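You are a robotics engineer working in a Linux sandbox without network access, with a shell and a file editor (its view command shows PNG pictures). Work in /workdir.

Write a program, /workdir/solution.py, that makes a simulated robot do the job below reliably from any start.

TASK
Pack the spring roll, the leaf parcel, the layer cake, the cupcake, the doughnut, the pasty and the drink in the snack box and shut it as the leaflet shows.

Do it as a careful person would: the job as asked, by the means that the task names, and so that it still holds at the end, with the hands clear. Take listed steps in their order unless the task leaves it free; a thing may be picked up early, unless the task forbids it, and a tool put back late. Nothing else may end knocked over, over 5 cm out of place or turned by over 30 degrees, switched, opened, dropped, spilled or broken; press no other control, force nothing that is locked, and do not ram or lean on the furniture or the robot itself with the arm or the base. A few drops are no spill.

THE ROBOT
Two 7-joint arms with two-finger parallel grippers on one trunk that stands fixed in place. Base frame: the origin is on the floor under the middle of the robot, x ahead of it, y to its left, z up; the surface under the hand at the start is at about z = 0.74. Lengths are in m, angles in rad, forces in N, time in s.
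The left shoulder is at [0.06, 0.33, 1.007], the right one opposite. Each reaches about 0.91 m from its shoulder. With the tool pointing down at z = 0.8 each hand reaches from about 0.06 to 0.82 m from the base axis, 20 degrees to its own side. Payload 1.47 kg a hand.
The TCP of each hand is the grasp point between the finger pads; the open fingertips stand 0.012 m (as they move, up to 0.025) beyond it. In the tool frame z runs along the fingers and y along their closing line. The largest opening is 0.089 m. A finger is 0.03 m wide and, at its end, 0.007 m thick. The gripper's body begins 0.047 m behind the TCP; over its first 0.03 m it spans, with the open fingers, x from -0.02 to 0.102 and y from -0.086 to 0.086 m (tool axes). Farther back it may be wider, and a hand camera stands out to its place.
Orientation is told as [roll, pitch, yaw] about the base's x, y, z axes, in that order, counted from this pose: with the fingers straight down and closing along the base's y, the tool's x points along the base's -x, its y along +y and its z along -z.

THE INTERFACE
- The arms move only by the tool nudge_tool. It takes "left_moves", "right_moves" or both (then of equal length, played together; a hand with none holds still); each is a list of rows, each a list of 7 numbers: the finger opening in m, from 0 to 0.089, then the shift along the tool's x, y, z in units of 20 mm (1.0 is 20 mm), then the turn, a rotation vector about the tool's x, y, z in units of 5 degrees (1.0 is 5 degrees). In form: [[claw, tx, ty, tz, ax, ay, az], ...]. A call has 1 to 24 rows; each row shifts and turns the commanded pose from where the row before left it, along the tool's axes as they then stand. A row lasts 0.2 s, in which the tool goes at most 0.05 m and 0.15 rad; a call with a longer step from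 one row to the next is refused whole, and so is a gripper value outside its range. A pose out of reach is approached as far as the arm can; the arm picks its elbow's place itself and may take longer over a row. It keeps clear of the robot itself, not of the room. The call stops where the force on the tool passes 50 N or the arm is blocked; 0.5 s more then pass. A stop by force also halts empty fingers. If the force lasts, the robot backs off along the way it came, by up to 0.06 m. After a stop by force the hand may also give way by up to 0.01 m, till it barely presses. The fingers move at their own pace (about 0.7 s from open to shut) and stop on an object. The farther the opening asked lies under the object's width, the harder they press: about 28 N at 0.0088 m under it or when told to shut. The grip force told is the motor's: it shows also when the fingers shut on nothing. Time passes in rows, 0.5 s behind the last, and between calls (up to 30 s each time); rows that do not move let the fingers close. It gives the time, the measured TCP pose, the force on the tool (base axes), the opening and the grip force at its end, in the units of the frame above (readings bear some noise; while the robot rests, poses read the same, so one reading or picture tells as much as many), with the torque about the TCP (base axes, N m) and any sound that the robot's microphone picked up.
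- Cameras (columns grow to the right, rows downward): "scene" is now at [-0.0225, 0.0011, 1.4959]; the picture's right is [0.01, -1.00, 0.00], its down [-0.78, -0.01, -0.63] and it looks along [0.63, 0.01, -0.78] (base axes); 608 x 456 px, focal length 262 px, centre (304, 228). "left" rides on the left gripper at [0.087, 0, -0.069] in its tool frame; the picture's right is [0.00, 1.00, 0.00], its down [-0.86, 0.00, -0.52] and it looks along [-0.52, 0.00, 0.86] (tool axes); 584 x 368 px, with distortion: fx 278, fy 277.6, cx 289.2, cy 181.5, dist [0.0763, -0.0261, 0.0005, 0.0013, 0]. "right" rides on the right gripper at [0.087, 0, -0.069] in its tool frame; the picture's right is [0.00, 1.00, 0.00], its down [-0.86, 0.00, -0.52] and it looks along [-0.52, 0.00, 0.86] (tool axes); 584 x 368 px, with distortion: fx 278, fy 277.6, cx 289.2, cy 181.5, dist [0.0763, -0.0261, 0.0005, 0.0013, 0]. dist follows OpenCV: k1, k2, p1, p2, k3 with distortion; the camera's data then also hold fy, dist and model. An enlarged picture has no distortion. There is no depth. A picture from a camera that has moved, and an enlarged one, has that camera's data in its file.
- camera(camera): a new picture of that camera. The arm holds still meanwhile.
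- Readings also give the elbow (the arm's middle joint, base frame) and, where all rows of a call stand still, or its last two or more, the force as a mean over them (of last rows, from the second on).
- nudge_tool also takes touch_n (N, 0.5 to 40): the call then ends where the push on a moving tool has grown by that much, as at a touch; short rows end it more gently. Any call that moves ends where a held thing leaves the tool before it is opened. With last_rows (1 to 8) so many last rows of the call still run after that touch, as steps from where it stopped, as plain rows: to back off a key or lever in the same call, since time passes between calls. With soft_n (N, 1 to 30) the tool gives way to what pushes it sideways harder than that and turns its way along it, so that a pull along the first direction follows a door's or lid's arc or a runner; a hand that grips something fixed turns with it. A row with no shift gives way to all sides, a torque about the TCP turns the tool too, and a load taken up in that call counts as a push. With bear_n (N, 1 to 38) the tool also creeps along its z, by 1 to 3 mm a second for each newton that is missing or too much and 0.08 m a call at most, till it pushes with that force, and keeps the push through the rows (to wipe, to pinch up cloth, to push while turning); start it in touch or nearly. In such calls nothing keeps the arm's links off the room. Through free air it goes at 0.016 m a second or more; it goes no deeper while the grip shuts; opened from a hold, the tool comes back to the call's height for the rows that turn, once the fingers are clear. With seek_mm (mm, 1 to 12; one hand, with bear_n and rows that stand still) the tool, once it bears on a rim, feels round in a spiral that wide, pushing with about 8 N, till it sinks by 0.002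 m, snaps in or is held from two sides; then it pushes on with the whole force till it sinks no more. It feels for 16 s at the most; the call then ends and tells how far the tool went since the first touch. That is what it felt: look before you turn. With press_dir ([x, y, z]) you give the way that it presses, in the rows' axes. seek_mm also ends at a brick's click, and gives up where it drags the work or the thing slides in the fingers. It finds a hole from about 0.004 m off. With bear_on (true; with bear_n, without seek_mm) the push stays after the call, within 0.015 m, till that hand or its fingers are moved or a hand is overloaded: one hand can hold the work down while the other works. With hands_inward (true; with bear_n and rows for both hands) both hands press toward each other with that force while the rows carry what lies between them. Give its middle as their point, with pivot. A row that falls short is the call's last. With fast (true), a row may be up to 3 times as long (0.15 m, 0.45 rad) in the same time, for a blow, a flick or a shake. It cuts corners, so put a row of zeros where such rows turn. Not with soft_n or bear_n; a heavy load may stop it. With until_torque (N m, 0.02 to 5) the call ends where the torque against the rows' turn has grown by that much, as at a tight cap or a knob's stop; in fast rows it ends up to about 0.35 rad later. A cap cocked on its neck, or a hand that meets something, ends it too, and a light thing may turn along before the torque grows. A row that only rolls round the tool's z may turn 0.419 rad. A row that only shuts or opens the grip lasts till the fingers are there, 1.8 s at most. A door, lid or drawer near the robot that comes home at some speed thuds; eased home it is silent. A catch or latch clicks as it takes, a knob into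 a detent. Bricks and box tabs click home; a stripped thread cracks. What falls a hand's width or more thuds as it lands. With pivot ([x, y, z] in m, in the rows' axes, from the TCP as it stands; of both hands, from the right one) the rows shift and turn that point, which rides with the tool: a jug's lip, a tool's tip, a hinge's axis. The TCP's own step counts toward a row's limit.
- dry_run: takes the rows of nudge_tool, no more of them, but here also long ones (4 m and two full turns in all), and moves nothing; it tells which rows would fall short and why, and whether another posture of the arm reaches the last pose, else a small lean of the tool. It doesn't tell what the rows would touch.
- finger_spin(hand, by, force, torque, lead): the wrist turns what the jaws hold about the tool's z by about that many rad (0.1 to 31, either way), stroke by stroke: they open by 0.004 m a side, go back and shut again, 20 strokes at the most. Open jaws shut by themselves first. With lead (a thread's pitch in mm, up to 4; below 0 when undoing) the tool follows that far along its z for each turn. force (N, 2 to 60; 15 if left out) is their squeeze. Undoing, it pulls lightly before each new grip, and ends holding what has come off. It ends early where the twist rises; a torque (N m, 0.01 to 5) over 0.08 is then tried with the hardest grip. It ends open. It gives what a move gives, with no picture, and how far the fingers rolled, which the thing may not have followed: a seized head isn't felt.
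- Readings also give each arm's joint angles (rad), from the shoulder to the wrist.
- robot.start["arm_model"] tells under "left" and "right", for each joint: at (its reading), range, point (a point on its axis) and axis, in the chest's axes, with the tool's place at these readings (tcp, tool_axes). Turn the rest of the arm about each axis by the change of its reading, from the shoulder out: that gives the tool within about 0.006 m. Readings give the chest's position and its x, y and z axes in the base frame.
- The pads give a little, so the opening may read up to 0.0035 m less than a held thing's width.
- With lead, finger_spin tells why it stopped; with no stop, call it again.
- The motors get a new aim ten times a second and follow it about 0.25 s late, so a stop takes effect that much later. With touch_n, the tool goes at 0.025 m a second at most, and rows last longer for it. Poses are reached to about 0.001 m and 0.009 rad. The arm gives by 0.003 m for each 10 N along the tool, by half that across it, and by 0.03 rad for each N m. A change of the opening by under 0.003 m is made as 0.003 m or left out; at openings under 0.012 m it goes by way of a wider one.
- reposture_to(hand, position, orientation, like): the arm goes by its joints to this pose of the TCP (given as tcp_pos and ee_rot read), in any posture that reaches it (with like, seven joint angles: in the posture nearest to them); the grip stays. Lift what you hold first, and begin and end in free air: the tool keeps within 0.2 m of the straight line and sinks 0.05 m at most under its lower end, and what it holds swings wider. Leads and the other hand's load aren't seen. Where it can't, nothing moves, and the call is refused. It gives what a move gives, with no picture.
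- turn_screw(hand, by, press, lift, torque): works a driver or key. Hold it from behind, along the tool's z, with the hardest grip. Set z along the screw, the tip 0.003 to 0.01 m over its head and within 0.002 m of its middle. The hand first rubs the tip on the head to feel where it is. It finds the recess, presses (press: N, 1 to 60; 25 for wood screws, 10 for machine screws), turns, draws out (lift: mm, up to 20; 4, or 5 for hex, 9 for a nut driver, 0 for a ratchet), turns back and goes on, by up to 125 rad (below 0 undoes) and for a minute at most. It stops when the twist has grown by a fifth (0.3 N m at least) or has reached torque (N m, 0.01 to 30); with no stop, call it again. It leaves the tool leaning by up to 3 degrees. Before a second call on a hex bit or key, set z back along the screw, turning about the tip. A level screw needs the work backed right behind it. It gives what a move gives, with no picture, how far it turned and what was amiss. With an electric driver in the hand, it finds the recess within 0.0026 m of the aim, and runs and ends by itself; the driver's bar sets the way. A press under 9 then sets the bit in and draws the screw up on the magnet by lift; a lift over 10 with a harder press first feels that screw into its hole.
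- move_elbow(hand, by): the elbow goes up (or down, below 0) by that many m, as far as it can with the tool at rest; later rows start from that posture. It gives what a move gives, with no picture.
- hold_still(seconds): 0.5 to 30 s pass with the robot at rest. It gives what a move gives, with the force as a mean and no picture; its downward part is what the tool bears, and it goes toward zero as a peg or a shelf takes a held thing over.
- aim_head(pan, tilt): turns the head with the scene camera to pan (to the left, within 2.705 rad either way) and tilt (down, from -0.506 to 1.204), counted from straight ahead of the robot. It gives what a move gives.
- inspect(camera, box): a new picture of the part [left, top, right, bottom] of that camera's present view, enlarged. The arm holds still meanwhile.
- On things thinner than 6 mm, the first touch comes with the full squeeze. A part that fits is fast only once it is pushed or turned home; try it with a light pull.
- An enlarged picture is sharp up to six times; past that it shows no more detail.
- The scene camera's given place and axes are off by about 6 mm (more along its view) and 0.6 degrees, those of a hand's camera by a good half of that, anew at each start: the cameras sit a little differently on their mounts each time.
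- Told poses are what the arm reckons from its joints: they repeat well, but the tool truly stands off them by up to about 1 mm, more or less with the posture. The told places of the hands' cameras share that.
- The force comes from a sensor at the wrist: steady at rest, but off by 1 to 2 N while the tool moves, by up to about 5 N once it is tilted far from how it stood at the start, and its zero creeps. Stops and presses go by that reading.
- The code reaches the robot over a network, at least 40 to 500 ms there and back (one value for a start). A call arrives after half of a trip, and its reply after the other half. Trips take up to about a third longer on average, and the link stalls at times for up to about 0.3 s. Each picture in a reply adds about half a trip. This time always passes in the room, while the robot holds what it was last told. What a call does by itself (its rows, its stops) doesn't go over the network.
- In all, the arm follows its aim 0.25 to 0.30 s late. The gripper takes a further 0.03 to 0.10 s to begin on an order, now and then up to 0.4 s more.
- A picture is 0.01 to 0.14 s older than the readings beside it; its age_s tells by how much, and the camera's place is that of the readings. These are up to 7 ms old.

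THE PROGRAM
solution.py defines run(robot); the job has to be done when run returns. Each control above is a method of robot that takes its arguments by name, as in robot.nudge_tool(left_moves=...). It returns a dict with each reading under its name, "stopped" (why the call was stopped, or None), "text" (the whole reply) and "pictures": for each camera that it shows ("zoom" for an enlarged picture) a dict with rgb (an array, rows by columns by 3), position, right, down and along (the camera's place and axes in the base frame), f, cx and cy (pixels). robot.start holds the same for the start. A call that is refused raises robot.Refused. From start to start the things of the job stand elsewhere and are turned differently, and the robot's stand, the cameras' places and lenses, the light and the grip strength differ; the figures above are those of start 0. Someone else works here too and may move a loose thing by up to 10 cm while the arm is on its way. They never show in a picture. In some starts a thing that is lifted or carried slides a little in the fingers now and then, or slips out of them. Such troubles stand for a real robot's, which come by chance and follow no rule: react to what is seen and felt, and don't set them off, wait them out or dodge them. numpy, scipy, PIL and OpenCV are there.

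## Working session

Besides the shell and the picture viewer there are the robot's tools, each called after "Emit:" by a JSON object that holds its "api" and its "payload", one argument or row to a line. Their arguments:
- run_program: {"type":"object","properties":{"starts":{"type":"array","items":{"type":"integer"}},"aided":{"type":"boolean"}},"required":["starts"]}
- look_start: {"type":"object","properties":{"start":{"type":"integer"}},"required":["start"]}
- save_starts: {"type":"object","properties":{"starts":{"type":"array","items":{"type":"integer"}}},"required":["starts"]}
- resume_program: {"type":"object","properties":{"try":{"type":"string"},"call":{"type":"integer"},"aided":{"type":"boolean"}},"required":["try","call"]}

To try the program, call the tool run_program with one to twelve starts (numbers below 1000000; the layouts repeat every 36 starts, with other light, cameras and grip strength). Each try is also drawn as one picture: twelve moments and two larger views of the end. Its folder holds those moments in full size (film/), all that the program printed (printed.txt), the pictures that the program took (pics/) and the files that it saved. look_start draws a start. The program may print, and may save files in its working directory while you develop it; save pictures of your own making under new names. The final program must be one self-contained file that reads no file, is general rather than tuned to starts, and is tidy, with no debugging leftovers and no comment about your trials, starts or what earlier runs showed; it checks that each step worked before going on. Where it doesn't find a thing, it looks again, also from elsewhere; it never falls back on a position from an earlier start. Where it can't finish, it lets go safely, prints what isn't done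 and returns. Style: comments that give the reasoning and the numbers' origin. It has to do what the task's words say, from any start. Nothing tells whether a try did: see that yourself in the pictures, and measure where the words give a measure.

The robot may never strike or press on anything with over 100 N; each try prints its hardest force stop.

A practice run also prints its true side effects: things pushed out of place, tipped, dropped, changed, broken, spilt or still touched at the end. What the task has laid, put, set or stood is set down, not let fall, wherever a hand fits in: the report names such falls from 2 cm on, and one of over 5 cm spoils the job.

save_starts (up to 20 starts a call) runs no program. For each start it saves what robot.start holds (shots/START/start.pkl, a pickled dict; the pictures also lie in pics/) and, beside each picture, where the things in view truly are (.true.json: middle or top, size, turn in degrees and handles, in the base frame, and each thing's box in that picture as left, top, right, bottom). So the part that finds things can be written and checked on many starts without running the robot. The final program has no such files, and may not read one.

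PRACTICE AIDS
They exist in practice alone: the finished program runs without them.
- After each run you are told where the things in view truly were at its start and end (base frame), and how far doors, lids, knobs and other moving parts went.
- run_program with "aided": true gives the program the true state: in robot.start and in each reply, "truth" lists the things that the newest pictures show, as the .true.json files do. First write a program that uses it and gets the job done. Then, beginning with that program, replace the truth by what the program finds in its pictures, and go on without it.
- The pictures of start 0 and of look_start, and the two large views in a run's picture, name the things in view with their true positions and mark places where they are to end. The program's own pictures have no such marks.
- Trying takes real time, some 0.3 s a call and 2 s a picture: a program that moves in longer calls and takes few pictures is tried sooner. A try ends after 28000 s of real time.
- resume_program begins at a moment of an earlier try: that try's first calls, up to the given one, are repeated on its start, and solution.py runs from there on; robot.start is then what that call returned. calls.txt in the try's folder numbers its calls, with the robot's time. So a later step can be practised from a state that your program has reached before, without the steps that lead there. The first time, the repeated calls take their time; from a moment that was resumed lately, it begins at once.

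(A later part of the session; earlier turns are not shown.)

```bash
cd /workdir/dev; cat p6_pack.py
```

```text
# ---------------------------------------------------------------- the job

class Hands:
    """Moves that the packing and the shutting share."""

    def __init__(self, rig, eyes):
        self.rig, self.eyes, self.scene, self.plan = rig, eyes, eyes.scene, Planner(rig)

    def go(self, hand, ways, balls, slabs, costs=0.0, load=np.zeros((0, 4)), work=(), least=.001):
        """Takes the hand to the first pose of the cheapest of the ways that it can follow; gives its number, or None.
        work: more slabs, which the ways themselves may touch."""
        postures, strain = self.plan.postures(hand, ways, balls, slabs, least)
        costs = costs + strain + .1 * np.abs(postures - self.rig.joints(hand)).max(1)
        moving = np.r_[hand_balls(self.rig.gap[hand]), load]
        for best in np.argsort(costs)[:3]:
            if np.isfinite(costs[best]) and self.plan.travel(hand, postures[best], ways[best, 0], moving, [*slabs, *work]):
                return best
        return None

    def face(self, hand, point, far, yaws=range(0, 360, 30)):
        """Aims the hand's camera at the point from about so far off, with the box not in between, if it can."""
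        choices = np.array(list(product(yaws, (0, -20, 15), (1, .8, 1.2))))
        poses = np.array([shift(*point) @ turn(z=yaw * DEG) @ turn(y=pitch * DEG) @ DOWN
                          @ shift(*-CAMERA[:3, 3] - share * far * CAMERA[:3, 2]) for yaw, pitch, share in choices])
        sight = point + np.linspace(.1, 1, 60)[:, None] * ((poses @ CAMERA)[:, None, :3, 3] - point)
        costs = np.where(clearance(self.scene.lid() + self.scene.tray(), sight, 0) > .008, 0, np.inf)
        costs += np.abs(choices[:, 1]) / 100 + np.abs(choices[:, 2] - 1)
        wide = hand_balls(self.rig.gap[hand]) + [0, 0, 0, .025]
        return self.go(hand, poses[:, None], wide, self.scene.slabs(), costs) is not None

    def withdraw(self, hand):
        """Draws the hand back to its own side, over the table's near edge."""
        x, y, _ = self.rig.pose(hand)[:3, 3]
        if x < .36 and SIDE[hand] * y > .31:
            return
        poses = np.array([shift(.33, SIDE[hand] * y, 1.02) @ turn(z=yaw * DEG) @ DOWN
                          for y in (.36, .32) for yaw in range(0, 360, 45)])
        if self.go(hand, poses[:, None], hand_balls(self.rig.gap[hand]), self.scene.slabs()) is None:
            raise Stuck(f"the {hand} arm finds no way back")

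    def make_way(self, hand):
        self.withdraw(OTHER[hand])

    def slide_box(self, place):
        """Pinches the top of a side wall (these are double, and stiff lengthwise) and slides the box to place."""
        rig, scene, gap = self.rig, self.scene, .035

        def way(hold):
            return [shift(z=.07) @ scene.box @ hold] + [blend(scene.box, place, s) @ hold for s in (0, .5, 1)]

        holds = np.array([shift(-.025, side * .103, RIM - .02) @ turn(y=pitch * DEG) @ DOWN @ shift(z=-tip_depth(0))
                          for side in (1, -1) for pitch in (0, -10)])
        ways, balls, slabs = np.array([way(hold) for hold in holds]), hand_balls(gap), scene.room() + scene.food_slabs()
        across = {hand: .3 * (holds[:, 1, 3] * SIDE[hand] < 0) for hand in HANDS}
        hand = min(HANDS, key=lambda h: (self.plan.postures(h, ways, balls, slabs)[1] + across[h]).min())
        self.make_way(hand)
        rig.fingers(**{hand: gap})
        best = self.go(hand, ways, balls, slabs, across[hand], work=scene.tray() + scene.lid())
        if best is None:
            raise Stuck("no hand gets to the box's side")
        before = scene.box
        self.eyes.look(hand)
        if apart(before, scene.box) > .02:
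            return
        over, at, _, there = way(holds[best])
        rig.glide(hand, over)
        if rig.glide(hand, at, .02):
            rig.fingers(**{hand: 0})
            if .003 < rig.now[hand + "_width"] < .012:  # the wall reads 0.007
                rig.glide(hand, there, .01)
                scene.move_box(rig.aim[hand] @ inverse(holds[best]))
            rig.fingers(**{hand: gap})
        rig.glide(hand, shift(z=.07) @ rig.aim[hand])
        self.eyes.look(hand)


Grip = namedtuple("Grip", "pose yaw width skew gap cost")


def grips(food, spare=.022):
    """Ways to hold a food: the tool's pose in its axes, the width between the fingers, the angle by which they turn it
    as they close, their opening on the way down (spare more than that width), and how ill the grip suits."""
    if food.length == food.width:
        choices = [(yaw, 0, 0, 0, food.width) for yaw in range(0, 360, 15)]
    else:  # across it: in its middle or a little short of that, with a sideways lean, or askew; else by its ends
        across = [(0, 0, 0), (0, .009, 0)] + [(roll, 0, 0) for roll in (-10, 10, -18, 18)] \
            + [(0, 0, skew) for skew in (-20, 20, -35, 35)]
        choices = [(yaw, *way, food.width) for yaw in (0, 180) for way in across]
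        choices += [(yaw, 0, 0, 0, food.length) for yaw in (90, 270)]
    for (yaw, roll, short, skew, width), pitch in product(choices, (0, -10, 10, -20, 20, -30, 30, -40, 40, -52, 52)):
        T = turn(z=yaw * DEG) @ shift(-short) @ turn(y=pitch * DEG) @ turn(x=roll * DEG) @ DOWN
        # The pads' middle line goes through the food's middle, and their lowest corner is at the height of tips.
        tips = (.003 if roll else food.tips) + .016 * abs(np.sin(pitch * DEG)) + (width / 2 + .012) * abs(T[2, 1])
        pads = (tips + food.height) / 2
        T[:3, 3] += [0, 0, pads] + T[:3, 2] * ((tips - pads) / T[2, 2] - tip_depth(width))
        gap = min(width + spare + .0005 * abs(skew), .089)  # the pads' corners take 0.7 mm a degree
        kind = "lean" if roll else "short" if short else "ends" if width > food.width else "plain"
        yield Grip(T, yaw * DEG, width, skew * DEG, gap, abs(pitch) / 50 + (abs(pitch) > 45) + (roll / 12) ** 2 + 20 * short
                   + abs(skew) / 15 + 2 * (kind == "ends") + 4 * (kind == food.shuns))


def righting_grips(food, pose):
    """Ways to hold a toppled food, by the ends of the line that it has rolled about. pitch counts from the food's own
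    top: up to 52 degrees the hand can then set it upright, and from farther round at least on its side."""
    yaws = range(0, 360, 30) if upside_down(pose) else [90]
    for yaw, pitch, about in product(yaws, (32, 42, 52, 70, 90, 135), (180, 0)):
        T = shift(z=(food.tips + food.height) / 2) @ turn(z=yaw * DEG) @ turn(y=pitch * DEG) @ turn(z=about * DEG) @ DOWN
        cost = .5 + abs(pitch - 42) / 40 + 2 * (pitch > 52) + .5 * (about == 0)  # else the camera looks from low down
        gap = min(food.length + .022, .089)
        yield Grip(T @ shift(z=.005 - tip_depth(food.length)), yaw * DEG, food.length, 0, gap, cost)


Option = namedtuple("Option", "cost hand grip straight")  # straight: it can go into the box as it is held
LOOSE = .008    # the fingers' opening beyond the food's width on letting go
BRUSH = -.004   # a pushing hand may brush the card, which gives
HOVER = .095    # how high over its place a food travels: the rim and a finger's width


def holding(grip):
    """The hand both as it holds and as it lets go."""
    return np.r_[hand_balls(grip.width), hand_balls(min(grip.width + LOOSE, .089))]


def pick_way(food, grip):
    tool = food @ turn(z=grip.skew) @ grip.pose
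    return [tool @ shift(z=-.08), tool @ shift(z=-.035), tool, shift(z=.03) @ tool]


def put_way(tool):
    return [shift(z=HOVER) @ tool, shift(z=HOVER / 2) @ tool, tool]


def off_walls(food, pose, place):
    """The nearest place (box axes) at which a food, turned like pose, leaves 7 mm for the flap and the wings."""
    reach = np.abs(pose[:2, :2]) @ [food.length / 2 - food.corner, food.width / 2 - food.corner] + food.corner
    return np.clip(place, reach - [BACK - .008, .093], [BACK, .093] - reach)


class Packer(Hands):
    def __init__(self, rig, eyes):
        super().__init__(rig, eyes)
        self.seen = ()        # the foods in the last picture of the box
        self.least = .001     # the clearance that a pick needs
        self.unseen = None    # where the last pick lost sight of its food
        self.slips = dict.fromkeys(FOODS, 0)
        self.fallen = set()   # foods that were carried and haven't been set down since

    # -- looking round

    def survey(self):
        """Measures the box and the leaflet from near by, and finds the foods."""
        scene = self.scene
        self.make_way("right")
        if self.face("right", apply(scene.box, [(.01, 0, RIM)])[0], .26, yaws=(0, 30, -30)):
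            self.eyes.look("right")
        scene.bench = scene.box
        corner = apply(scene.bench, [(.17, -.27, .03)])[0]  # the leaflet stands behind the box, to its right
        for far in (.45, .35):
            if scene.leaflet is None and self.face("right", corner, far, yaws=(0, 20, -20)):
                self.eyes.find_leaflet("right")
        if self.face("left", apply(scene.bench, [(.12, .18, 0)])[0], .4):
            self.eyes.look("left")
        self.search(*FOODS)

    def search(self, *names):
        """Looks from more and more places until these foods are found: behind the box, in it, and round it;
        then from the far side of each, for one that has toppled away from the robot."""
        places = [self.scene.box @ shift(*place) for place in ((.2, .06), (.2, -.1), (-.01, 0))]
        places += [self.scene.bench @ shift(u, v) for u in (-.18, .05, .25) for v in (-.25, 0, .25)]
        for yaws, place in product((range(-90, 91, 30), range(120, 241, 30)), [None] + places):
            if all(name in self.scene.foods for name in names):
                return
            if place is None:
                for hand in HANDS:
                    self.withdraw(hand)
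                self.eyes.look("scene")
                continue
            for hand in sorted(HANDS, key=lambda h: -SIDE[h] * place[1, 3]):
                self.make_way(hand)
                if self.face(hand, place[:3, 3] + [0, 0, .02], .3, yaws):
                    self.eyes.look(hand)
                    break

    def confirm(self, names, seen=()):
        """Looks into the box from the front and the sides until these foods have shown; those that don't are forgotten."""
        missing = set(names) - set(seen)
        for hand, yaws in (("right", (0, 30)), ("left", (-60, -90)), ("right", (60, 90))):
            if missing:
                print('   confirm', missing)  #D
                self.make_way(hand)
                if self.face(hand, apply(self.scene.box, [(-.01, 0, .06)])[0], .22, yaws):
                    missing -= self.eyes.look(hand)
        for name in missing:
            self.scene.forget(name)

    # -- choosing

    @staticmethod
    def spot(scene, name):
        """The free place nearest to the food's own where an upright hand can set it down in the box, and the room
        that it leaves all round, up to 3 mm."""
        food = FOODS[name]
        grip = next(grips(food))
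        near = np.add(food.spots[0], sorted(product(np.arange(-12, 13) * .003, repeat=2), key=np.linalg.norm))
        places = np.array([scene.box @ shift(u, v, FLOOR) for u, v in off_walls(food, np.eye(4), near)])
        hand, load = holding(grip), food_balls(food, np.eye(4))
        room = np.minimum(clearance(scene.slabs(name), apply(places @ grip.pose, hand[:, :3]), hand[:, 3]),
                          clearance(scene.tray() + scene.food_slabs(name), apply(places, load[:, :3]), load[:, 3]))
        room = np.minimum(room, .003)
        return places[room.argmax()], room.max()

    def options(self, scene, name, among=None):
        """All ways to take the food, the best first."""
        slabs, (spot, room), found = scene.slabs(name), self.spot(scene, name), []
        food, pose = FOODS[name], scene.foods[name]
        spare = .022 if scene.in_box(name) is None else .013  # its neighbours in the box leave no more
        among = among or list(product(HANDS, grips(food, spare) if upright(pose) else righting_grips(food, pose)))
        for hand, gap in sorted({(hand, grip.gap) for hand, grip in among}):
            some = [grip for h, grip in among if (h, grip.gap) == (hand, gap)]
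            ways = np.array([pick_way(pose, grip) for grip in some])
            picks = self.plan.postures(hand, ways, hand_balls(gap), slabs, self.least)
            some = [(q, cost + grip.cost, grip) for q, cost, grip in zip(*picks, some) if np.isfinite(cost)]
            if some:
                ways = np.array([put_way(spot @ turn(z=-grip.yaw) @ grip.pose) for *_, grip in some])
                puts = self.plan.postures(hand, ways, holding(some[0][2]), slabs, room - .002)
                for (q, cost, grip), end, put in zip(some, *puts):
                    straight = np.isfinite(put) and grip.cost < .4
                    found.append(Option(cost + (.05 * np.abs(end - q).max() if straight else 1.3), hand, grip, straight))
        return sorted(found, key=lambda option: option.cost)

    def room_for(self, name, worst, least):
        """Where the lid keeps the hand off a food: a place for the box, at least so far off, that costs less than worst,
        the slabs that the box sweeps on its way, and the foods in that way."""
        scene = self.scene
        boxless = scene.with_box(shift(z=-1) @ scene.box)
        among = [(option.hand, option.grip) for option in self.options(boxless, name)[:40]]
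        loose = {other: food_balls(FOODS[other], pose) for other, pose in scene.foods.items()
                 if scene.in_box(other) is None}
        places = []
        for du, dv in product(np.arange(0, -.21, -.04), np.arange(-.12, .13, .04)):
            place = scene.bench @ shift(du, dv)
            swept = [slab(blend(scene.box, place, s), (-BACK, -.106, 0), (BACK, .106, RIM)) for s in np.linspace(0, 1, 9)]
            blocking = [other for other, b in loose.items()
                        if clearance(swept[1:], b[:, :3], b[:, 3]) < min(.012, clearance(swept[:1], b[:, :3], b[:, 3]))]
            wing = apply(place, [(BACK, -.16, RIM + .06), (BACK, -.16, RIM + .12)])
            # Nearer than 0.39, or in front of a shoulder, the wrist can't stand as the packing needs it.
            if place[0, 3] > .39 and abs(place[1, 3]) < .19 and apart(place, scene.box) > least \
                    and name not in blocking and clearance(scene.room(), wing, 0) > .02:
                places.append((.7 + 4 * apart(place, scene.box) + 1.2 * len(blocking), place, swept, blocking))
        best = None
        for cost, place, swept, blocking in sorted(places, key=lambda p: p[0]):
            if among and cost + .7 < worst:
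                options = self.options(scene.with_box(place), name, among)
                if options and cost + options[0].cost < worst and all(self.options(scene, other) for other in blocking):
                    worst, best = cost + options[0].cost, (place, swept, blocking)
        return best

    # -- doing

    def reach(self, name, options):
< truncated lines 263-312 >
...             if not rig.glide(hand, way[2], touch_n=4):
                    break
            elif self.squeeze(hand, name, grip):
                # The fingers centre it and set it square; along the pads it stays where it was seen.
                low, along = rig.aim[hand], np.array([np.cos(grip.yaw), np.sin(grip.yaw), 0])
                off = along @ ((inverse(food @ turn(z=grip.skew)) @ low)[:3, 3] - grip.pose[:3, 3])
                grip = grip._replace(pose=shift(*off * along) @ grip.pose)
                rig.glide(hand, shift(z=.03) @ low, .015)
                sag = self.eyes.sag(hand, name, grip.pose)
                if sag is not None and sag < .007:
                    if scene.in_box(name) is not None:
                        rig.glide(hand, shift(z=HOVER) @ low)
                    return grip
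                print('   on lifting', sag)  #D
                self.slips[name] += 1
                if sag is not None:  # it hangs by its top edge, and is better taken anew
                    rig.glide(hand, shift(z=sag - .002) @ low, .003, touch_n=2)
                    scene.foods[name] = food @ turn(z=grip.skew)
        rig.fingers(**{hand: gap})
        rig.glide(hand, top)
        if name not in self.eyes.look(hand):
            scene.forget(name)
        self.unseen = None if seen else before
        return None

    def put(self, name, hand, grip, places, costs=0.0, least=.001):
        """Carries the food to the best of places(), and sets it down there. Tells whether the hand is free again."""
        rig, scene = self.rig, self.scene
        load = food_balls(FOODS[name], inverse(grip.pose))
        self.fallen.add(name)
        for _ in range(4):
            ways = np.array([put_way(place @ grip.pose) for place in places()])
            best = self.go(hand, ways, holding(grip), scene.slabs(name), costs, load, least=least)
            sag = self.eyes.sag(hand, name, grip.pose)
            if sag is None:
                print(f"The {name} slipped out of the fingers and fell.")
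                return True
            if best is None or apart(ways[best, 2], places()[best] @ grip.pose) > .02:
                continue
            place = places()[best]
            tool = shift(z=sag) @ place @ grip.pose
            rig.glide(hand, shift(z=HOVER) @ tool)
            if rig.glide(hand, shift(z=.012) @ tool, touch_n=4):
                rig.glide(hand, shift(z=-.002 - sag / 2) @ tool, .003, touch_n=2)
            down = rig.aim[hand][2, 3] - tool[2, 3] < .015  # stopped higher up, it would stand on another food or fall
            if sag > .004 or rig.aim[hand][2, 3] - tool[2, 3] > .004: print('   sag', sag, 'over', (rig.aim[hand][2, 3] - tool[2, 3]).round(3))  #D
            if down:
                rig.fingers(**{hand: min(grip.width + LOOSE, .089)})
                scene.foods[name] = place
                self.fallen.remove(name)
            rig.glide(hand, shift(z=HOVER) @ tool)
            if down:
                self.seen = self.eyes.look(hand)
                return True
        return False

    def set_aside(self, name, hand, grip, keep_free=()):
        """Sets the food down on the open table, where an upright hand can take it."""
        scene = self.scene
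        spots = np.array([shift(x, y, TABLE) for x in np.arange(.32, .63, .05) for y in np.arange(-.35, .36, .05)])
        slabs = scene.slabs(name)[1:] + list(keep_free)
        room = clearance(slabs, spots[:, None, :3, 3] + [[0, 0, .03], [0, 0, .12]], np.array([.04, .07]))
        room[(inverse(scene.bench) @ spots)[:, 0, 3] < -.29] = 0  # the table's edge is 0.365 from where the box stood
        room[np.abs((inverse(scene.box) @ spots)[:, :2, 3]).max(1) < .11] = 0
        costs = np.linalg.norm(spots[:, :2, 3] - [.42, .1 * SIDE[hand]], axis=1) * 3 + .02 / np.clip(room, 1e-4, .06)
        some = np.argsort(costs)[:10]
        toppled = not upright(scene.foods[name])
        lying = rests(name)[:2 if toppled else 1]  # on its side again, if it can't be righted in one go
        choices = list(product(some, range(0, 360, 30), lying))
        places = [spots[i] @ turn(z=yaw * DEG) @ rest @ turn(z=np.pi / 2 - grip.yaw) for i, yaw, rest in choices]
        costs = np.array([costs[i] + 6 * (not upright(rest)) for i, _, rest in choices])
        # In righting, a pad's corner may meet the table some mm before the food does.
        if not self.put(name, hand, grip, lambda: places, costs, -.006 if toppled else .001):
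            raise Stuck(f"there's no way to a place for the {name}")

    def push_ways(self, name, goal):
        """The opening, the tool's ways (over it, behind it, at the goal, backed off) and their costs for a push over
        the box's floor. The edges of two fingers keep a round food on course, and set a long one square."""
        box, food, start = self.scene.box, FOODS[name], self.scene.in_box(name)
        course = np.arctan2(*np.subtract(goal, start[:2, 3])[::-1])
        yaw, gap = course - wrap(course, 90 * DEG) * 2 / 3, .026
        first = last = np.sqrt(food.width ** 2 - gap ** 2) / 2  # from the food's middle back to the fingers
        # The hand leans toward the robot to stay off the lid.
        choices = [(about, share * lean, lean, 0)
                   for about, share, lean in product((0, 180), (0, 1), (0, 7, 12, 17, 28, 32))]
        if food.length > food.width:
            yaw, gap = course - wrap(course, 90 * DEG), .016
            skew = heading(start) - yaw
            first = (food.length * abs(np.cos(skew)) + food.width * abs(np.sin(skew))) / 2
            last = (food.length if abs(np.cos(skew)) > .7 else food.width) / 2
            # In the box's front the hand only fits with a finger's back ahead, rolled off the wall.
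            if abs(np.sin(yaw)) > .7:
                choices += [(about, 0, 0, roll) for about in (90, 270) for roll in (6, 12)]
        ahead, balls = np.array([np.cos(yaw), np.sin(yaw)]), hand_balls(gap)

        def tool(place, behind, about, lean, roll=0):
            T = shift(*place - (behind + (gap / 2 + .0115 if about % 180 else .016)) * ahead) @ turn(y=-lean * DEG) \
                @ turn(x=roll * DEG * ahead[1]) @ turn(z=yaw + about * DEG) @ DOWN @ shift(z=-tip_depth(gap))
            return box @ shift(z=FLOOR + .006 - (apply(T, balls[:, :3])[:, 2] - balls[:, 3]).min()) @ T

        ways = [[shift(z=HOVER) @ tool(start[:2, 3], first, about, early), tool(start[:2, 3], first + .005, about, early),
                 tool(goal, last, about, lean, roll), tool(goal, last + .005, about, lean, roll)]
                for about, early, lean, roll in choices]
        return gap, np.array(ways), np.array(choices)[:, 2] / 100

    def enter(self, name, gap, ways, costs):
        """Takes the handier hand, with this opening, to the start of one of the ways into the box; gives both."""
        rig, balls, slabs = self.rig, hand_balls(gap), self.scene.slabs(name)
        totals = {hand: (self.plan.postures(hand, ways, balls, slabs, BRUSH)[1] + costs).min()
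                  + .5 * (apart(rig.pose(hand), ways[0, 0]) > .15) for hand in HANDS}
        hand = min(totals, key=totals.get)
        if np.isfinite(totals[hand]):
            self.make_way(hand)
            rig.fingers(**{hand: gap})
            best = self.go(hand, ways, balls, slabs, costs, least=BRUSH)
            if best is not None:
                return hand, ways[best]
        print('  no push', name)  #D
        return None, None

    def leave(self, hand, name, place):
        """Takes the hand out of the box, and looks whether the food did get to this place."""
        pose = self.scene.in_box(name)
        self.scene.foods[name] = self.scene.box @ shift(*place - pose[:2, 3]) @ pose
        self.rig.glide(hand, shift(z=HOVER) @ self.rig.aim[hand])
        self.seen = self.eyes.look(hand)

    def push(self, name, goal):
        rig, (hand, way) = self.rig, self.enter(name, *self.push_ways(name, goal))
        if hand:
            _, behind, there, off = way
            done = rig.glide(hand, behind, touch_n=4) and rig.glide(hand, there, .007)
            if done:
                rig.glide(hand, off)
            self.leave(hand, name, goal if done else self.scene.in_box(name)[:2, 3])
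        return bool(hand)

    def drag(self, name, goal):
        """Where no finger fits behind a food, the shut fingers draw it along by its top; 1.3 N on it is enough."""
        rig, box, start = self.rig, self.scene.box, self.scene.in_box(name)[:2, 3]
        end = goal + .002 * (goal - start) / np.linalg.norm(goal - start)  # the first 2 mm only shear it
        choices = np.array(list(product(range(0, 360, 90), (0, 15, 30))))
        ways = np.array([[box @ shift(*place, FLOOR + FOODS[name].height + up) @ turn(y=-lean * DEG) @ turn(z=yaw * DEG)
                          @ DOWN @ shift(z=-tip_depth(0)) for place, up in ((start, .07), (start, 0), (end, 0))]
                         for yaw, lean in choices])
        hand, way = self.enter(name, 0, ways, choices[:, 1] / 30)
        if hand:
            rig.glide(hand, shift(z=.03) @ way[1])
            idle = rig.bears(hand)
            rig.glide(hand, way[1], .002, touch_n=2)
            for _ in range(12):  # so light a force can only be read at rest
                if rig.bears(hand) > idle + 1.3:
                    break
                rig.glide(hand, shift(z=-.0007) @ rig.aim[hand])
            print('  drag', name, ((goal - start) * 1e3).round(), (rig.aim[hand] - way[1])[2, 3].round(4), round(rig.bears(hand) - idle, 1))  #D
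            rig.glide(hand, shift(*(way[2] - way[1])[:3, 3]) @ rig.aim[hand], .004)
            self.leave(hand, name, goal)
        return bool(hand)

    def stow(self, name):
        """Takes a food that lies in the box to its own place, by way of those of its spots that lie ahead of it."""
        tell(self, name, 'set')  #D
        food, pose = FOODS[name], self.scene.in_box(name)
        nearest = np.linalg.norm(food.spots - pose[:2, 3], axis=1).argmin()
        for spot in food.spots[max(nearest, 1):] or food.spots:
            for _ in range(2):
                pose = self.scene.in_box(name)
                if pose is None:
                    return
                goal = off_walls(food, pose, spot)
                if np.linalg.norm(pose[:2, 3] - goal) < .008:
                    break
                if not (len(food.spots) > 1 and self.push(name, goal) or self.drag(name, goal)):
                    break
                tell(self, name, 'pushed')  #D

    def astray(self, name):
        """Whether a food in the box fell there, or lies toppled, crosswise, or far from where it is meant to."""
        food, pose = FOODS[name], self.scene.in_box(name)
        places = np.array([(inverse(self.scene.box) @ self.spot(self.scene, name)[0])[:2, 3], *food.spots])
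        return name in self.fallen or np.linalg.norm(places - pose[:2, 3], axis=1).min() > .025 or not upright(pose) \
            or food.length > food.width and abs(wrap(heading(pose), np.pi)) > 25 * DEG

    def pack(self, name):
        scene, cramped, misses = self.scene, False, 0
        self.least, self.unseen = .001, None
        for attempt in range(12):
            self.search(name)
            if name not in scene.foods:
                raise Stuck(f"the {name} can't be found")
            inside = scene.in_box(name) is not None
            self.least = min(self.least, BRUSH) if inside else self.least
            if inside and not (attempt < 8 and self.astray(name) and self.options(scene, name)):
                tell(self, name, 'set') if len(FOODS[name].spots) == 1 else 0  #D
                return self.stow(name) if len(FOODS[name].spots) > 1 else None
            for other in FOODS:
                if other != name and scene.in_box(other) is not None and self.spot(scene, name)[1] < 0:
                    self.stow(other)
            options = [] if cramped else self.options(scene, name)
            cost = options[0].cost if options else np.inf
            room = self.room_for(name, cost, .06 if cramped else .02) if cost > 2.8 and not inside else None
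            taken, keep_free = name, ()
            if room:
                place, keep_free, blocking = room
                print(name, 'room', (inverse(scene.bench) @ place)[:2, 3].round(2), blocking)  #D
                if not blocking:
                    self.slide_box(place)
                    cramped = False
                    continue
                taken, options = blocking[0], self.options(scene, blocking[0])
            option = self.reach(taken, options[misses // 3 * 4:] or options)  # after three misses, other grips
            cramped = option is None and bool(options) and not cramped
            if option is None:  # next, with the box elsewhere, or so close by things that the hand may brush them
                print('   no route')  #D
                self.least = max(self.least - .003, -.008)
                continue
            _, hand, grip, straight = option
            print(taken[:5], hand[0], '%.1f %.1f' % (option.cost, grip.cost), 'ok' if straight else 'aside\n', *(['room %.0f' % (self.spot(scene, name)[1] * 1000)] if self.spot(scene, name)[1] < .003 else []), end='')  #D
            grip = self.pick(taken, hand, grip)
            if grip is None:
                misses += 1
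                continue
            if straight and taken == name and self.put(
                    name, hand, grip, lambda: [self.spot(scene, name)[0] @ turn(z=-grip.yaw)],
                    least=self.spot(scene, name)[1] - .006):
                if scene.in_box(name) is not None:
                    self.confirm([name], self.seen)
            else:
                self.set_aside(taken, hand, grip, keep_free)
        raise Stuck(f"the {name} didn't get into the box")

    def clear_slots(self):
        """The flap and the wings reach nearly to the floor, so no food may lie against the front or a side."""
        for name in [*FOODS] * 2:
            pose = self.scene.in_box(name)
            if pose is not None:
                goal = off_walls(FOODS[name], pose, pose[:2, 3])
                if np.linalg.norm(goal - pose[:2, 3]) > .003:
                    self.drag(name, goal)

    def pack_all(self):
        """Packs them in their order, brings the box back to where it stood, and sees that they are all in it."""
        scene = self.scene
        for _ in range(3):
            for name in FOODS:
                if scene.in_box(name) is None or name in self.fallen:
                    self.pack(name)
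            self.confirm(FOODS, self.seen)
            self.clear_slots()
            for _ in range(3):
                if apart(scene.box, scene.bench) > .02 or abs(heading(inverse(scene.bench) @ scene.box)) > 8 * DEG:
                    self.slide_box(scene.bench)
            if all(scene.in_box(name) is not None for name in FOODS):
                return
        raise Stuck("not all the food stays in the box")
```

```bash
cd /workdir; python3 - <<'E'
from PIL import Image
import glob
d='runs/070_start95/pics/'
fs=['357_left','364_left','369_left','379_scene','381_left','415_scene','413_left','438_left','429_left']
W=608;H=456
im=Image.new('RGB',(W*3,H*3))
for i,f in enumerate(fs):
    im.paste(Image.open(d+f+'.png'),((i%3)*W,(i//3)*H))
im.save('pics/a.png')
E
tail -130 runs/070_start95/calls.txt | cut -c1-110 | head -40; cat dev/p3_things.py
```

```text
274 452.1 s reposture_to
275 456.6 s nudge_tool
276 459.0 s nudge_tool
277 459.8 s nudge_tool
278 461.2 s nudge_tool
279 461.3 s camera
280 464.5 s nudge_tool
281 466.1 s reposture_to
282 467.4 s reposture_to
283 468.9 s reposture_to
284 468.9 s camera
285 470.4 s nudge_tool
286 471.6 s nudge_tool
287 471.7 s camera
288 474.4 s nudge_tool
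289 474.6 s camera
290 476.3 s nudge_tool
291 477.1 s nudge_tool
292 478.2 s hold_still
293 479.3 s hold_still
294 480.3 s hold_still
295 481.5 s nudge_tool
296 481.6 s camera
297 485.0 s reposture_to
298 487.5 s reposture_to
299 487.5 s camera
300 489.8 s nudge_tool
301 493.8 s nudge_tool
302 495.6 s nudge_tool
303 496.7 s nudge_tool
304 498.1 s nudge_tool
305 498.1 s camera
306 501.4 s nudge_tool
307 503.5 s reposture_to
308 507.1 s reposture_to
309 507.2 s camera
310 508.7 s nudge_tool
311 509.9 s nudge_tool
312 509.9 s camera
313 512.8 s nudge_tool


# ---------------------------------------------------------------- the box and the leaflet
# Box axes: origin on the table under the floor's middle, x toward the lid's hinge, y to the left.
# The sizes are those of the card, taken from close pictures.

RIM = .071      # the walls' height
BACK = .074     # from the middle to the front wall and to the back wall, which carries the hinge
LID = .145      # from the hinge to the tuck flap's crease
FLAP = .065
CREASE = .0975  # from the middle to a wing's crease; the side walls stand from 0.101 to 0.106
WING = [(.0085, 0), (.022, .005), (.0355, .017), (.047, .035), (.0625, .063), (.0625, .118), (0, .14)]  # out, along lid


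def lid_frame(box, lid):
    """On the hinge, z along the lid; lid is 0 upright and 90 degrees shut."""
    return box @ shift(BACK, 0, RIM) @ turn(y=-lid)


def wing_frame(box, lid, fold, side):
    return lid_frame(box, lid) @ shift(y=side * CREASE) @ turn(z=side * fold)


def flap_frame(box, lid, fold):
    return lid_frame(box, lid) @ shift(z=LID) @ turn(y=-fold)


def both_sides(*lines):
    return [np.array(line) * [1, side, 1] for line in lines for side in (1, -1)]


SHARP_EDGES = outline(*both_sides(  # the tray's rim, corners and foot, and the wings' outline
    [(-.073, .014, RIM), (-.073, .105, RIM)], [(-BACK, .1055, RIM), (-BACK, .1055, 0), (-BACK, 0, 0)],
    [(-BACK, .1068, RIM), (BACK, .1068, RIM)], [(-BACK, .101, RIM), (BACK, .101, RIM)],
    [(-BACK, .1055, 0), (BACK, .1055, 0)], [(BACK, CREASE + s, RIM + t) for s, t in WING]))
BOX_EDGES = np.concatenate([SHARP_EDGES, outline(*both_sides(  # with the shaded creases inside, and the flap
    [(-.05, .1, .002), (.073, .1, .002), (.073, 0, .002)], [(.073, .1, .002), (.073, .1, RIM)],
    [(BACK, y, RIM + LID + z) for y, z in ((.093, 0), (.093, .044), (.087, .059), (.072, FLAP), (0, FLAP))]))])
# What a shut box shows from the front: a dark seam along each side of the lid, and the front wall's edges and thumb
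# notch. A wing that stays outside covers its seam, and a flap that stays outside covers the notch.
SHUT_SIGNS = [outline(*[[(-.07, side * y, RIM), (.07, side * y, RIM)] for y in (.0983, .1012)]) for side in (1, -1)] + [
    outline(*both_sides([(-BACK, .014, RIM), (-BACK, .1055, RIM), (-BACK, .1055, 0), (-BACK, 0, 0)])),
    outline([(-BACK, .0115 * np.cos(a), RIM - .0115 * np.sin(a)) for a in np.linspace(.3, np.pi - .3, 8)])]

LEAFLET = turn(y=30 * DEG)  # the board, 0.42 by 0.305, leans back; origin in the middle of its foot
LEAFLET_EDGES = outline(*[apply(LEAFLET, [(0, y, z) for y, z in line]) for line in (
    [(-.21, .004), (.21, .004), (.21, .304), (-.21, .304), (-.21, .004)],
    [(-.085, .016), (-.184, .016), (-.184, .085), (-.085, .085), (-.085, .016)],
    *([(-.201, z), (.201, z)] for z in (.1005, .187)), *([(y, .013), (y, .274)] for y in (-.067, .067)),
    *([(y + .052, .066), (y + .017, .092), (y - .052, .067), (y - .052, .042), (y - .018, .017), (y + .052, .044),
       (y + .052, .066)] for y in (0, .135)))], spacing=.012)


# ---------------------------------------------------------------- the food
# Sizes are from close pictures. tips: how high the fingertips stay while they hold it. squeeze: how far under
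# its width the fingers are sent; that gives 1 to 3 N (the first, third, fourth and fifth give 0.6 N a mm).
# spots: in box axes, where it is set down, then where it is pushed to. The gripper only fits over the
# middle of the box, so the first five are pushed out to the sides and the back; the last two fill the middle.
# shuns: a grip that is the last resort. The long roll swings out of a light hold short of its middle; a sideways
# lean bears on the stiff parcel's edges and loosens as it settles; the pasty's ends are pointed.

Food = namedtuple("Food", "length width height corner tips squeeze spots shuns", defaults=[None])
FOODS = {
    "spring roll": Food(.078, .032, .026, .008, .010, .0028, [(-.017, .018), (-.017, .073)], "short"),
    "leaf parcel": Food(.070, .030, .025, .008, .010, .0009, [(.006, -.02), (.035, -.02), (.035, -.073)], "lean"),
    "layer cake": Food(.056, .030, .024, .002, .009, .002, [(-.035, -.02), (-.035, -.073)]),
    "cupcake": Food(.048, .048, .038, .024, .009, .005, [(0, -.013), (.046, -.028)]),
    "doughnut": Food(.054, .054, .021, .027, .003, .0055, [(-.003, .009), (.043, .027)]),
    "pasty": Food(.072, .032, .021, .016, .006, .0014, [(-.026, .022)], "ends"),
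    "drink": Food(.055, .055, .040, .0275, .027, .003, [(-.027, -.026)]),
}
# How else a food may lie after a fall, where that changes its looks: (degrees rolled about x, its foot's height).
TOPPLED = {"layer cake": [(90, .015)], "cupcake": [(75, .018)], "doughnut": [(90, .027), (180, .021)], "drink": [(79, .02)]}
FLOOR = .002  # the top of the box's floor


def rests(name):
    """The poses in which the food lies on a level with its middle over the origin, the upright one first."""
    return [shift(0, FOODS[name].height / 2 * np.sin(roll * DEG), foot) @ turn(x=roll * DEG)
            for roll, foot in [(0, 0), *TOPPLED.get(name, [])]]
```

View /workdir/pics/a.png

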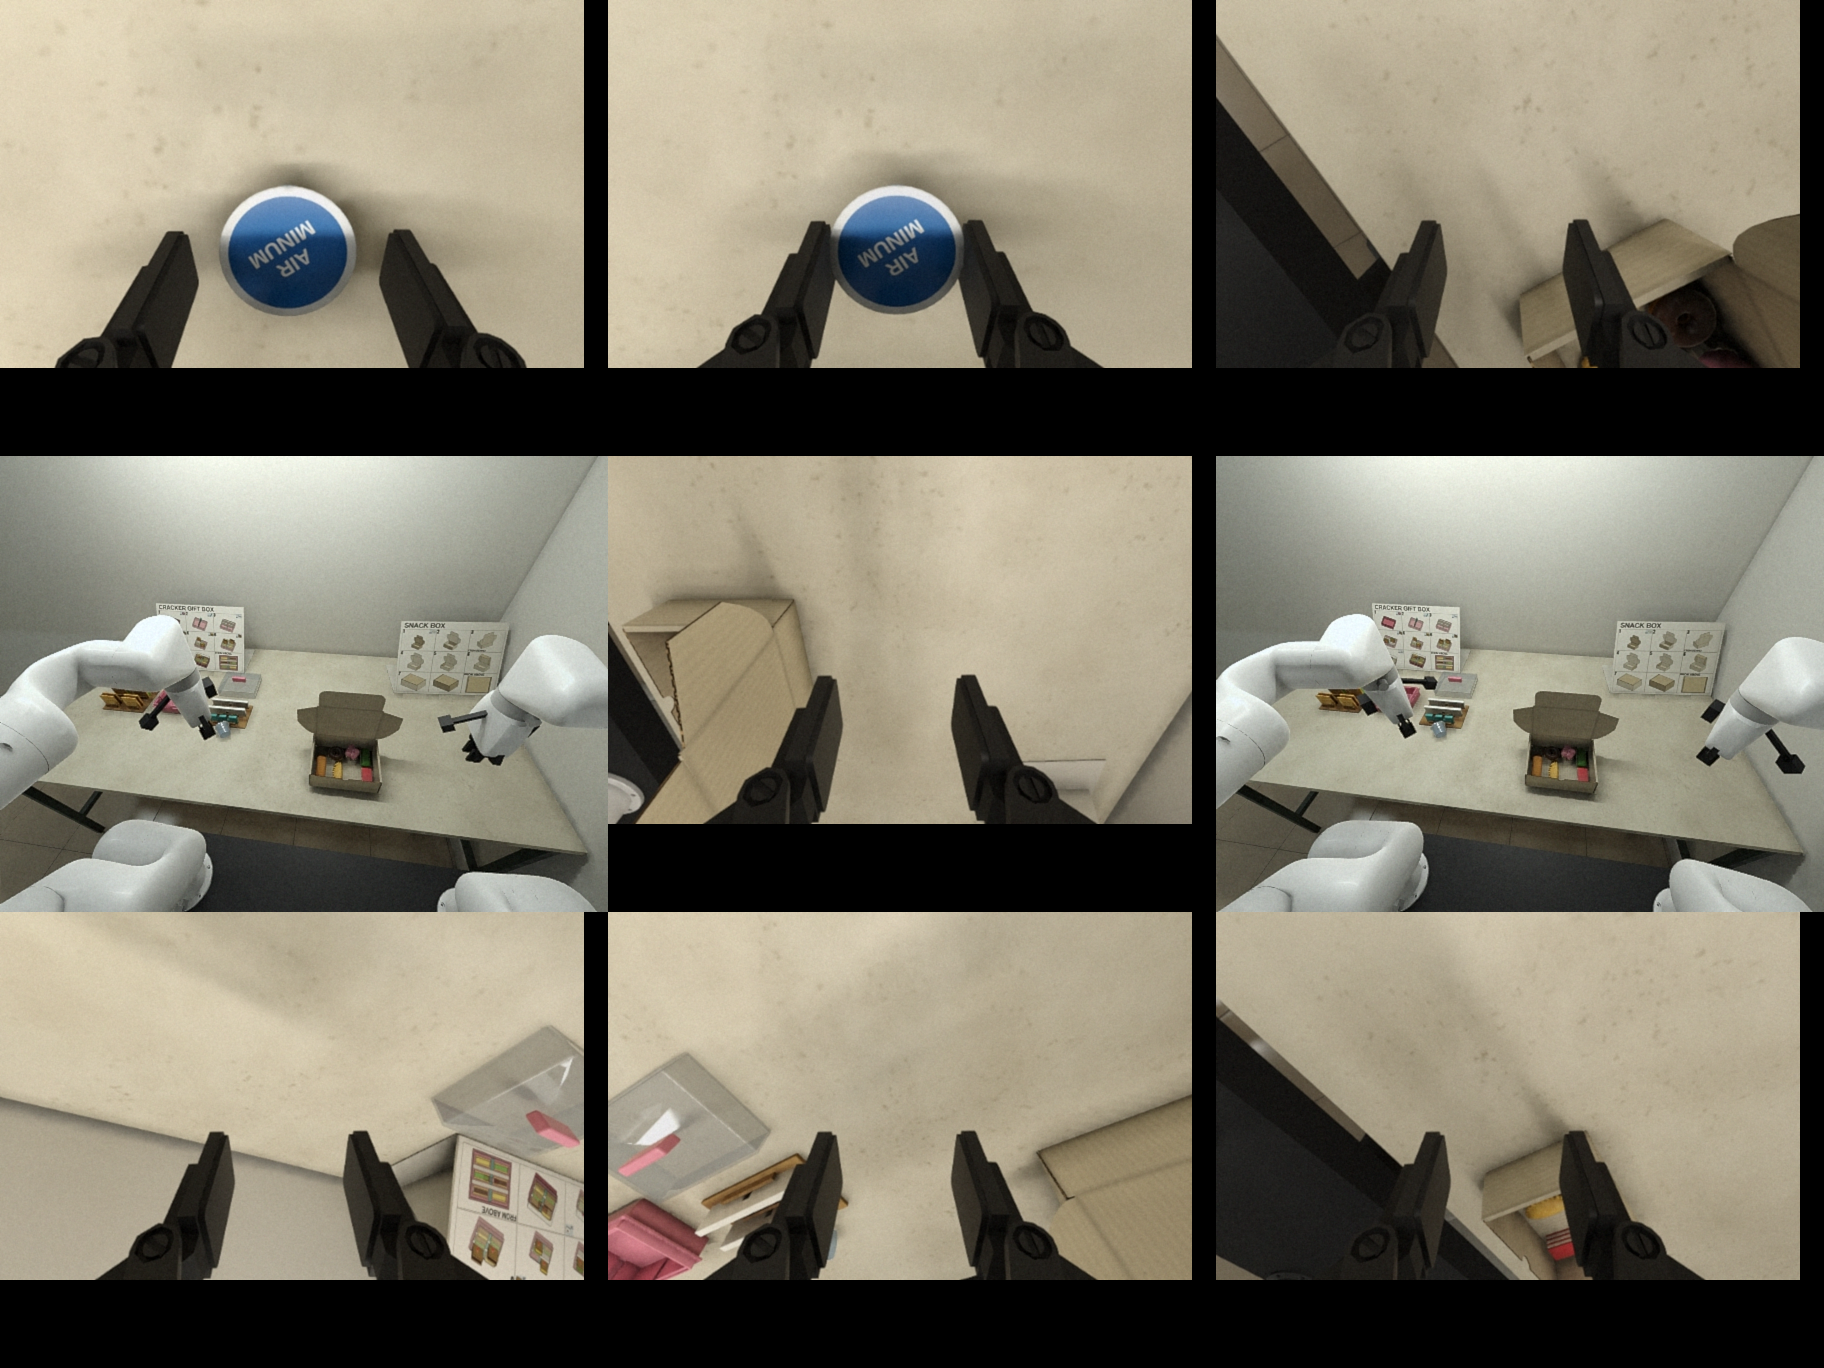

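```bash
cd /workdir; sed -n 313,345p runs/070_start95/calls.txt; cat dev/p4_plan.py
```

```text
313 512.8 s nudge_tool
314 512.9 s camera
315 514.5 s nudge_tool
316 515.9 s nudge_tool
317 517.0 s hold_still
318 518.0 s hold_still
319 519.1 s hold_still
320 520.5 s nudge_tool
321 520.6 s camera
322 525.1 s reposture_to
323 526.4 s reposture_to
324 527.9 s reposture_to
325 528.0 s camera
326 529.3 s hold_still
327 530.4 s hold_still
328 531.4 s hold_still
329 532.8 s nudge_tool
330 533.9 s hold_still
331 534.9 s hold_still
332 536.1 s hold_still
333 538.4 s reposture_to
334 540.0 s reposture_to
335 540.0 s camera
336 544.5 s reposture_to
337 544.5 s camera
338 547.6 s reposture_to
339 549.4 s reposture_to
340 550.8 s reposture_to
341 550.9 s camera
342 554.2 s reposture_to
343 557.2 s reposture_to
344 557.3 s camera
345 560.2 s reposture_to


# ---------------------------------------------------------------- keeping clear

class Stuck(Exception):
    """The job can't go on; the message says why."""


def slab(pose, low, high, corner=0.0):
    """A block between two corners in the axes of pose; its upright edges may be rounded."""
    return pose @ shift(*np.add(low, high) / 2), np.subtract(high, low) / 2, corner


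def clearance(slabs, centres, radii):
    """The least distance between the balls (the last axis of centres) and the slabs."""
    least = np.inf
    for pose, half, corner in slabs:
        out = np.abs((centres - pose[:3, 3]) @ pose[:3, :3]) - half
        flat = np.hypot(np.maximum(out[..., 0] + corner, 0), np.maximum(out[..., 1] + corner, 0)) - corner
        least = np.minimum(least, (np.hypot(np.maximum(flat, 0), np.maximum(out[..., 2], 0)) - radii).min(-1))
    return least


def food_balls(food, pose):
    """Balls that fill a food lying at pose."""
    r, end = max(food.width, food.height) / 2, (food.length - food.width) / 2
    return np.c_[apply(pose, [(x, 0, food.height / 2) for x in (-end, 0, end)]), [r] * 3]


class Scene:
    """Where things were last seen."""

    def __init__(self, box):
        self.bench = self.box = box
        self.leaflet = None
        self.foods = {}
        self.lost = set()  # foods that have been out of sight or out of the fingers, and may have toppled
        self.folds = 0.0, 0.0, 0.0  # of the lid, its wings and its flap

    def room(self):
        """The table, the wall at its right end and the other job's things on its left, each with a margin."""
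        slabs = [slab(shift(z=TABLE), (-2, -2, -1), (2, 2, -.004)),
                 slab(self.bench, (-2, -1, -1), (2, -.55, 2)),
                 slab(self.bench, (-.4, .4, 0), (.5, 1.5, .09)), slab(self.bench, (.18, .46, 0), (.5, 1.5, .38))]
        if self.leaflet is None:  # until it has been measured, keep off the whole corner that it stands in
            return slabs + [slab(self.bench, (.11, -.6, 0), (.5, -.03, .29))]
        return slabs + [slab(self.leaflet @ LEAFLET, (-.005, -.215, 0), (.02, .215, .313))]

    def tray(self):
        return [slab(self.box, (x - .001, -.106, 0), (x + .001, .106, RIM)) for x in (-BACK, BACK)] \
            + [slab(self.box, (-BACK, y - .003, 0), (BACK, y + .003, RIM)) for y in (-.103, .103)]

    def lid(self):
        lid, wings, flap = self.folds
        return [slab(lid_frame(self.box, lid), (-.002, -.1, 0), (.002, .1, LID)),
                slab(flap_frame(self.box, lid, flap), (-.002, -.093, 0), (.002, .093, FLAP))] \
            + [slab(wing_frame(self.box, lid, wings, side) @ shift(y=side * .031), (-.002, -.031, .01), (.002, .031, .14))
               for side in (1, -1)]

    def food_slabs(self, without=None):
        foods = [(FOODS[name], pose) for name, pose in self.foods.items() if name != without]
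        return [slab(pose, (-f.length / 2, -f.width / 2, 0), (f.length / 2, f.width / 2, f.height), f.corner)
                for f, pose in foods]

    def slabs(self, without=None):
        return self.room() + self.tray() + self.lid() + self.food_slabs(without)

    def in_box(self, name):
        """The food's pose in box axes if it lies in the box, else None."""
        pose = inverse(self.box) @ self.foods.get(name, shift(9))
        return pose if abs(pose[0, 3]) < BACK and abs(pose[1, 3]) < .1 else None

    def forget(self, name):
        self.foods.pop(name, None)
        self.lost.add(name)

    def move_box(self, box):
        """What is in the box goes with it."""
        self.foods = {name: pose if self.in_box(name) is None else box @ self.in_box(name)
                      for name, pose in self.foods.items()}
        self.box = box

    def with_box(self, box):
        """The scene as it would be with the box at another place."""
        other = copy(self)
        other.move_box(box)
        return other


LEVERS = np.array([.5, .5, .3, .4, .2, .2, .1])  # about how far the hand goes for a radian of each joint


class Planner:
    """Finds postures and ways between them that touch nothing."""

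    def __init__(self, rig):
        self.rig = rig

    def postures(self, hand, ways, balls, slabs, least=.001):
        """ways: (N, K) tool poses, each row to be passed on straight lines; balls: the hand and its load, which
        have to stay the distance least off the slabs.
        Gives for each way the best first posture and its cost, which is infinite where there is none."""
        arm = self.rig.arm[hand]
        best, costs = np.zeros((len(ways), 7)), np.full(len(ways), np.inf)
        spare = clearance(slabs, apply(ways, balls[:, :3]), balls[:, 3]).min(1)
        free = np.flatnonzero(spare > least)
        for swivel in (-.7, -.35, 0, .35, .7) if len(free) else ():
            first, good = arm.solve(ways[free, 0], swivel)
            q, strain = first, np.zeros(len(free))
            for k in range(ways.shape[1]):
                last, (q, there) = q, arm.follow(q, ways[free, k])
                centres, radii = arm.shape(q, balls[:0])
                good &= there & arm.sound(q) & (clearance(slabs, centres, radii) > .015)
                # Fast joints mean a singular wrist; an elbow that swings inward nears the head and the other arm.
                strain = np.maximum(strain, np.abs(q - last).max(-1) + 5 * np.maximum(.24 - arm.side * centres[:, 3, 1], 0))
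            cost = np.where(good, strain + .3 * abs(swivel) + .01 / (spare[free] - least + .002), np.inf)
            better = cost < costs[free]
            best[free[better]], costs[free[better]] = first[better], cost[better]
        return best, costs

    def open_to(self, hand, way, balls, slabs, least):
        """Whether the arm can pass these tool poses from where it is without a touch."""
        arm, q = self.rig.arm[hand], self.rig.joints(hand)
        for pose in way:
            q, there = arm.follow(q, pose)
            at_limit = np.minimum(q - arm.low, arm.high - q).min() < .01
            if not there or at_limit or clearance(slabs, *arm.shape(q, balls)) < least:
                return False
        return True

    def spare(self, hand, q, balls, slabs):
        """The clearance of postures q from the slabs and from the other arm."""
        other = OTHER[hand]
        centres, radii = self.rig.arm[hand].shape(q, balls)
        theirs, sizes = self.rig.arm[other].shape(self.rig.joints(other), hand_balls(self.rig.gap[other]))
        apart = np.linalg.norm(centres[..., None, radii > .0075, :] - theirs[sizes > .0075, None], axis=-1) \
            - radii[radii > .0075] - sizes[sizes > .0075, None]
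        return np.minimum(clearance(slabs, centres, radii), apart.min((-1, -2)) - .02)

    def routes(self, hand, q, balls, slabs, margin):
        """Lists of postures that lead to q with the joints moving evenly from one to the next. A swing is less
        exact than rows, so its clearance has to grow from that of the two ends up to margin, over 0.4 m."""
        arm, start = self.rig.arm[hand], self.rig.joints(hand)
        balls = np.r_[balls, [[.094, 0, -.084, .03]]]  # the camera's corners, which may sweep round
        ends = np.array([start, q])
        least = self.spare(hand, ends, balls, slabs) - .004

        def length(a, b):
            return np.linalg.norm((b - a) * LEVERS, axis=-1)

        def extend(a, b):
            """The last clear posture on the way from a to b, and whether that is b."""
            way = np.linspace(a, b, 3 + int(np.abs(b - a).max() / .08))
            need = np.minimum((least + margin * length(way[:, None], ends) / .4).min(1), margin)
            clear = self.spare(hand, way, balls, slabs) > need
            return way[max(np.argmin(np.r_[clear, False]) - 1, 0)], clear.all()

        def shorten(route):
            if len(route) == 1:
                return []
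            far = next(i for i in range(len(route) - 1, 0, -1) if i == 1 or extend(route[0], route[i])[1])
            return [route[far]] + shorten(route[far:])

        if extend(start, q)[1]:
            yield [q]
        # Else two trees grow from the ends, toward postures between them with the tool drawn up, back or aside.
        chance = np.random.default_rng(0)
        between = start + chance.choice([0, 0, .5, 1, 1], (900, 1)) * (q - start)
        poses = arm.tool(between)
        poses[:, :3, 3] += chance.uniform([-.35, -.35, 0], [.08, .35, .35], (900, 3)) \
            * chance.choice([.15, .5, 1], (900, 1)) ** [1, 1, .2]
        stops, there = arm.follow(between, poses, 8)
        trees = [[[start]], [[q]]]
        for stop in stops[there & arm.sound(stops)]:
            branches = []
            for tree in trees:
                branch = tree[length(np.array([branch[-1] for branch in tree]), stop).argmin()]
                stop, met = extend(branch[-1], stop)
                branches.append(branch + [stop])
                tree.append(branches[-1])
            if met:
                route = branches[0] + branches[1][-2::-1]
                yield shorten(route if route[0] is start else route[::-1])
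            trees.reverse()

    def travel(self, hand, q, goal, balls, slabs):
        """Takes the hand to posture q (tool pose goal); the robot may refuse a way, then the next is tried."""
        for margin in (.04, .04, .025, .025):
            before = self.rig.joints(hand)
            found = self.routes(hand, q, balls, slabs, margin)
            routes = list(islice(found, 1))
            if routes and len(routes[0]) > 1:
                routes += islice(found, 6)
                routes.sort(key=lambda way: (np.linalg.norm(np.diff([before] + way, axis=0) * LEVERS, axis=1) + .1).sum())
            for route in chain(routes, islice(found, 6)):
                if all(self.rig.swing(hand, stop) for stop in route[:-1]) and self.rig.swing(hand, q, goal):
                    return True
                if np.abs(self.rig.joints(hand) - before).max() > .01:
                    break
        return False
```

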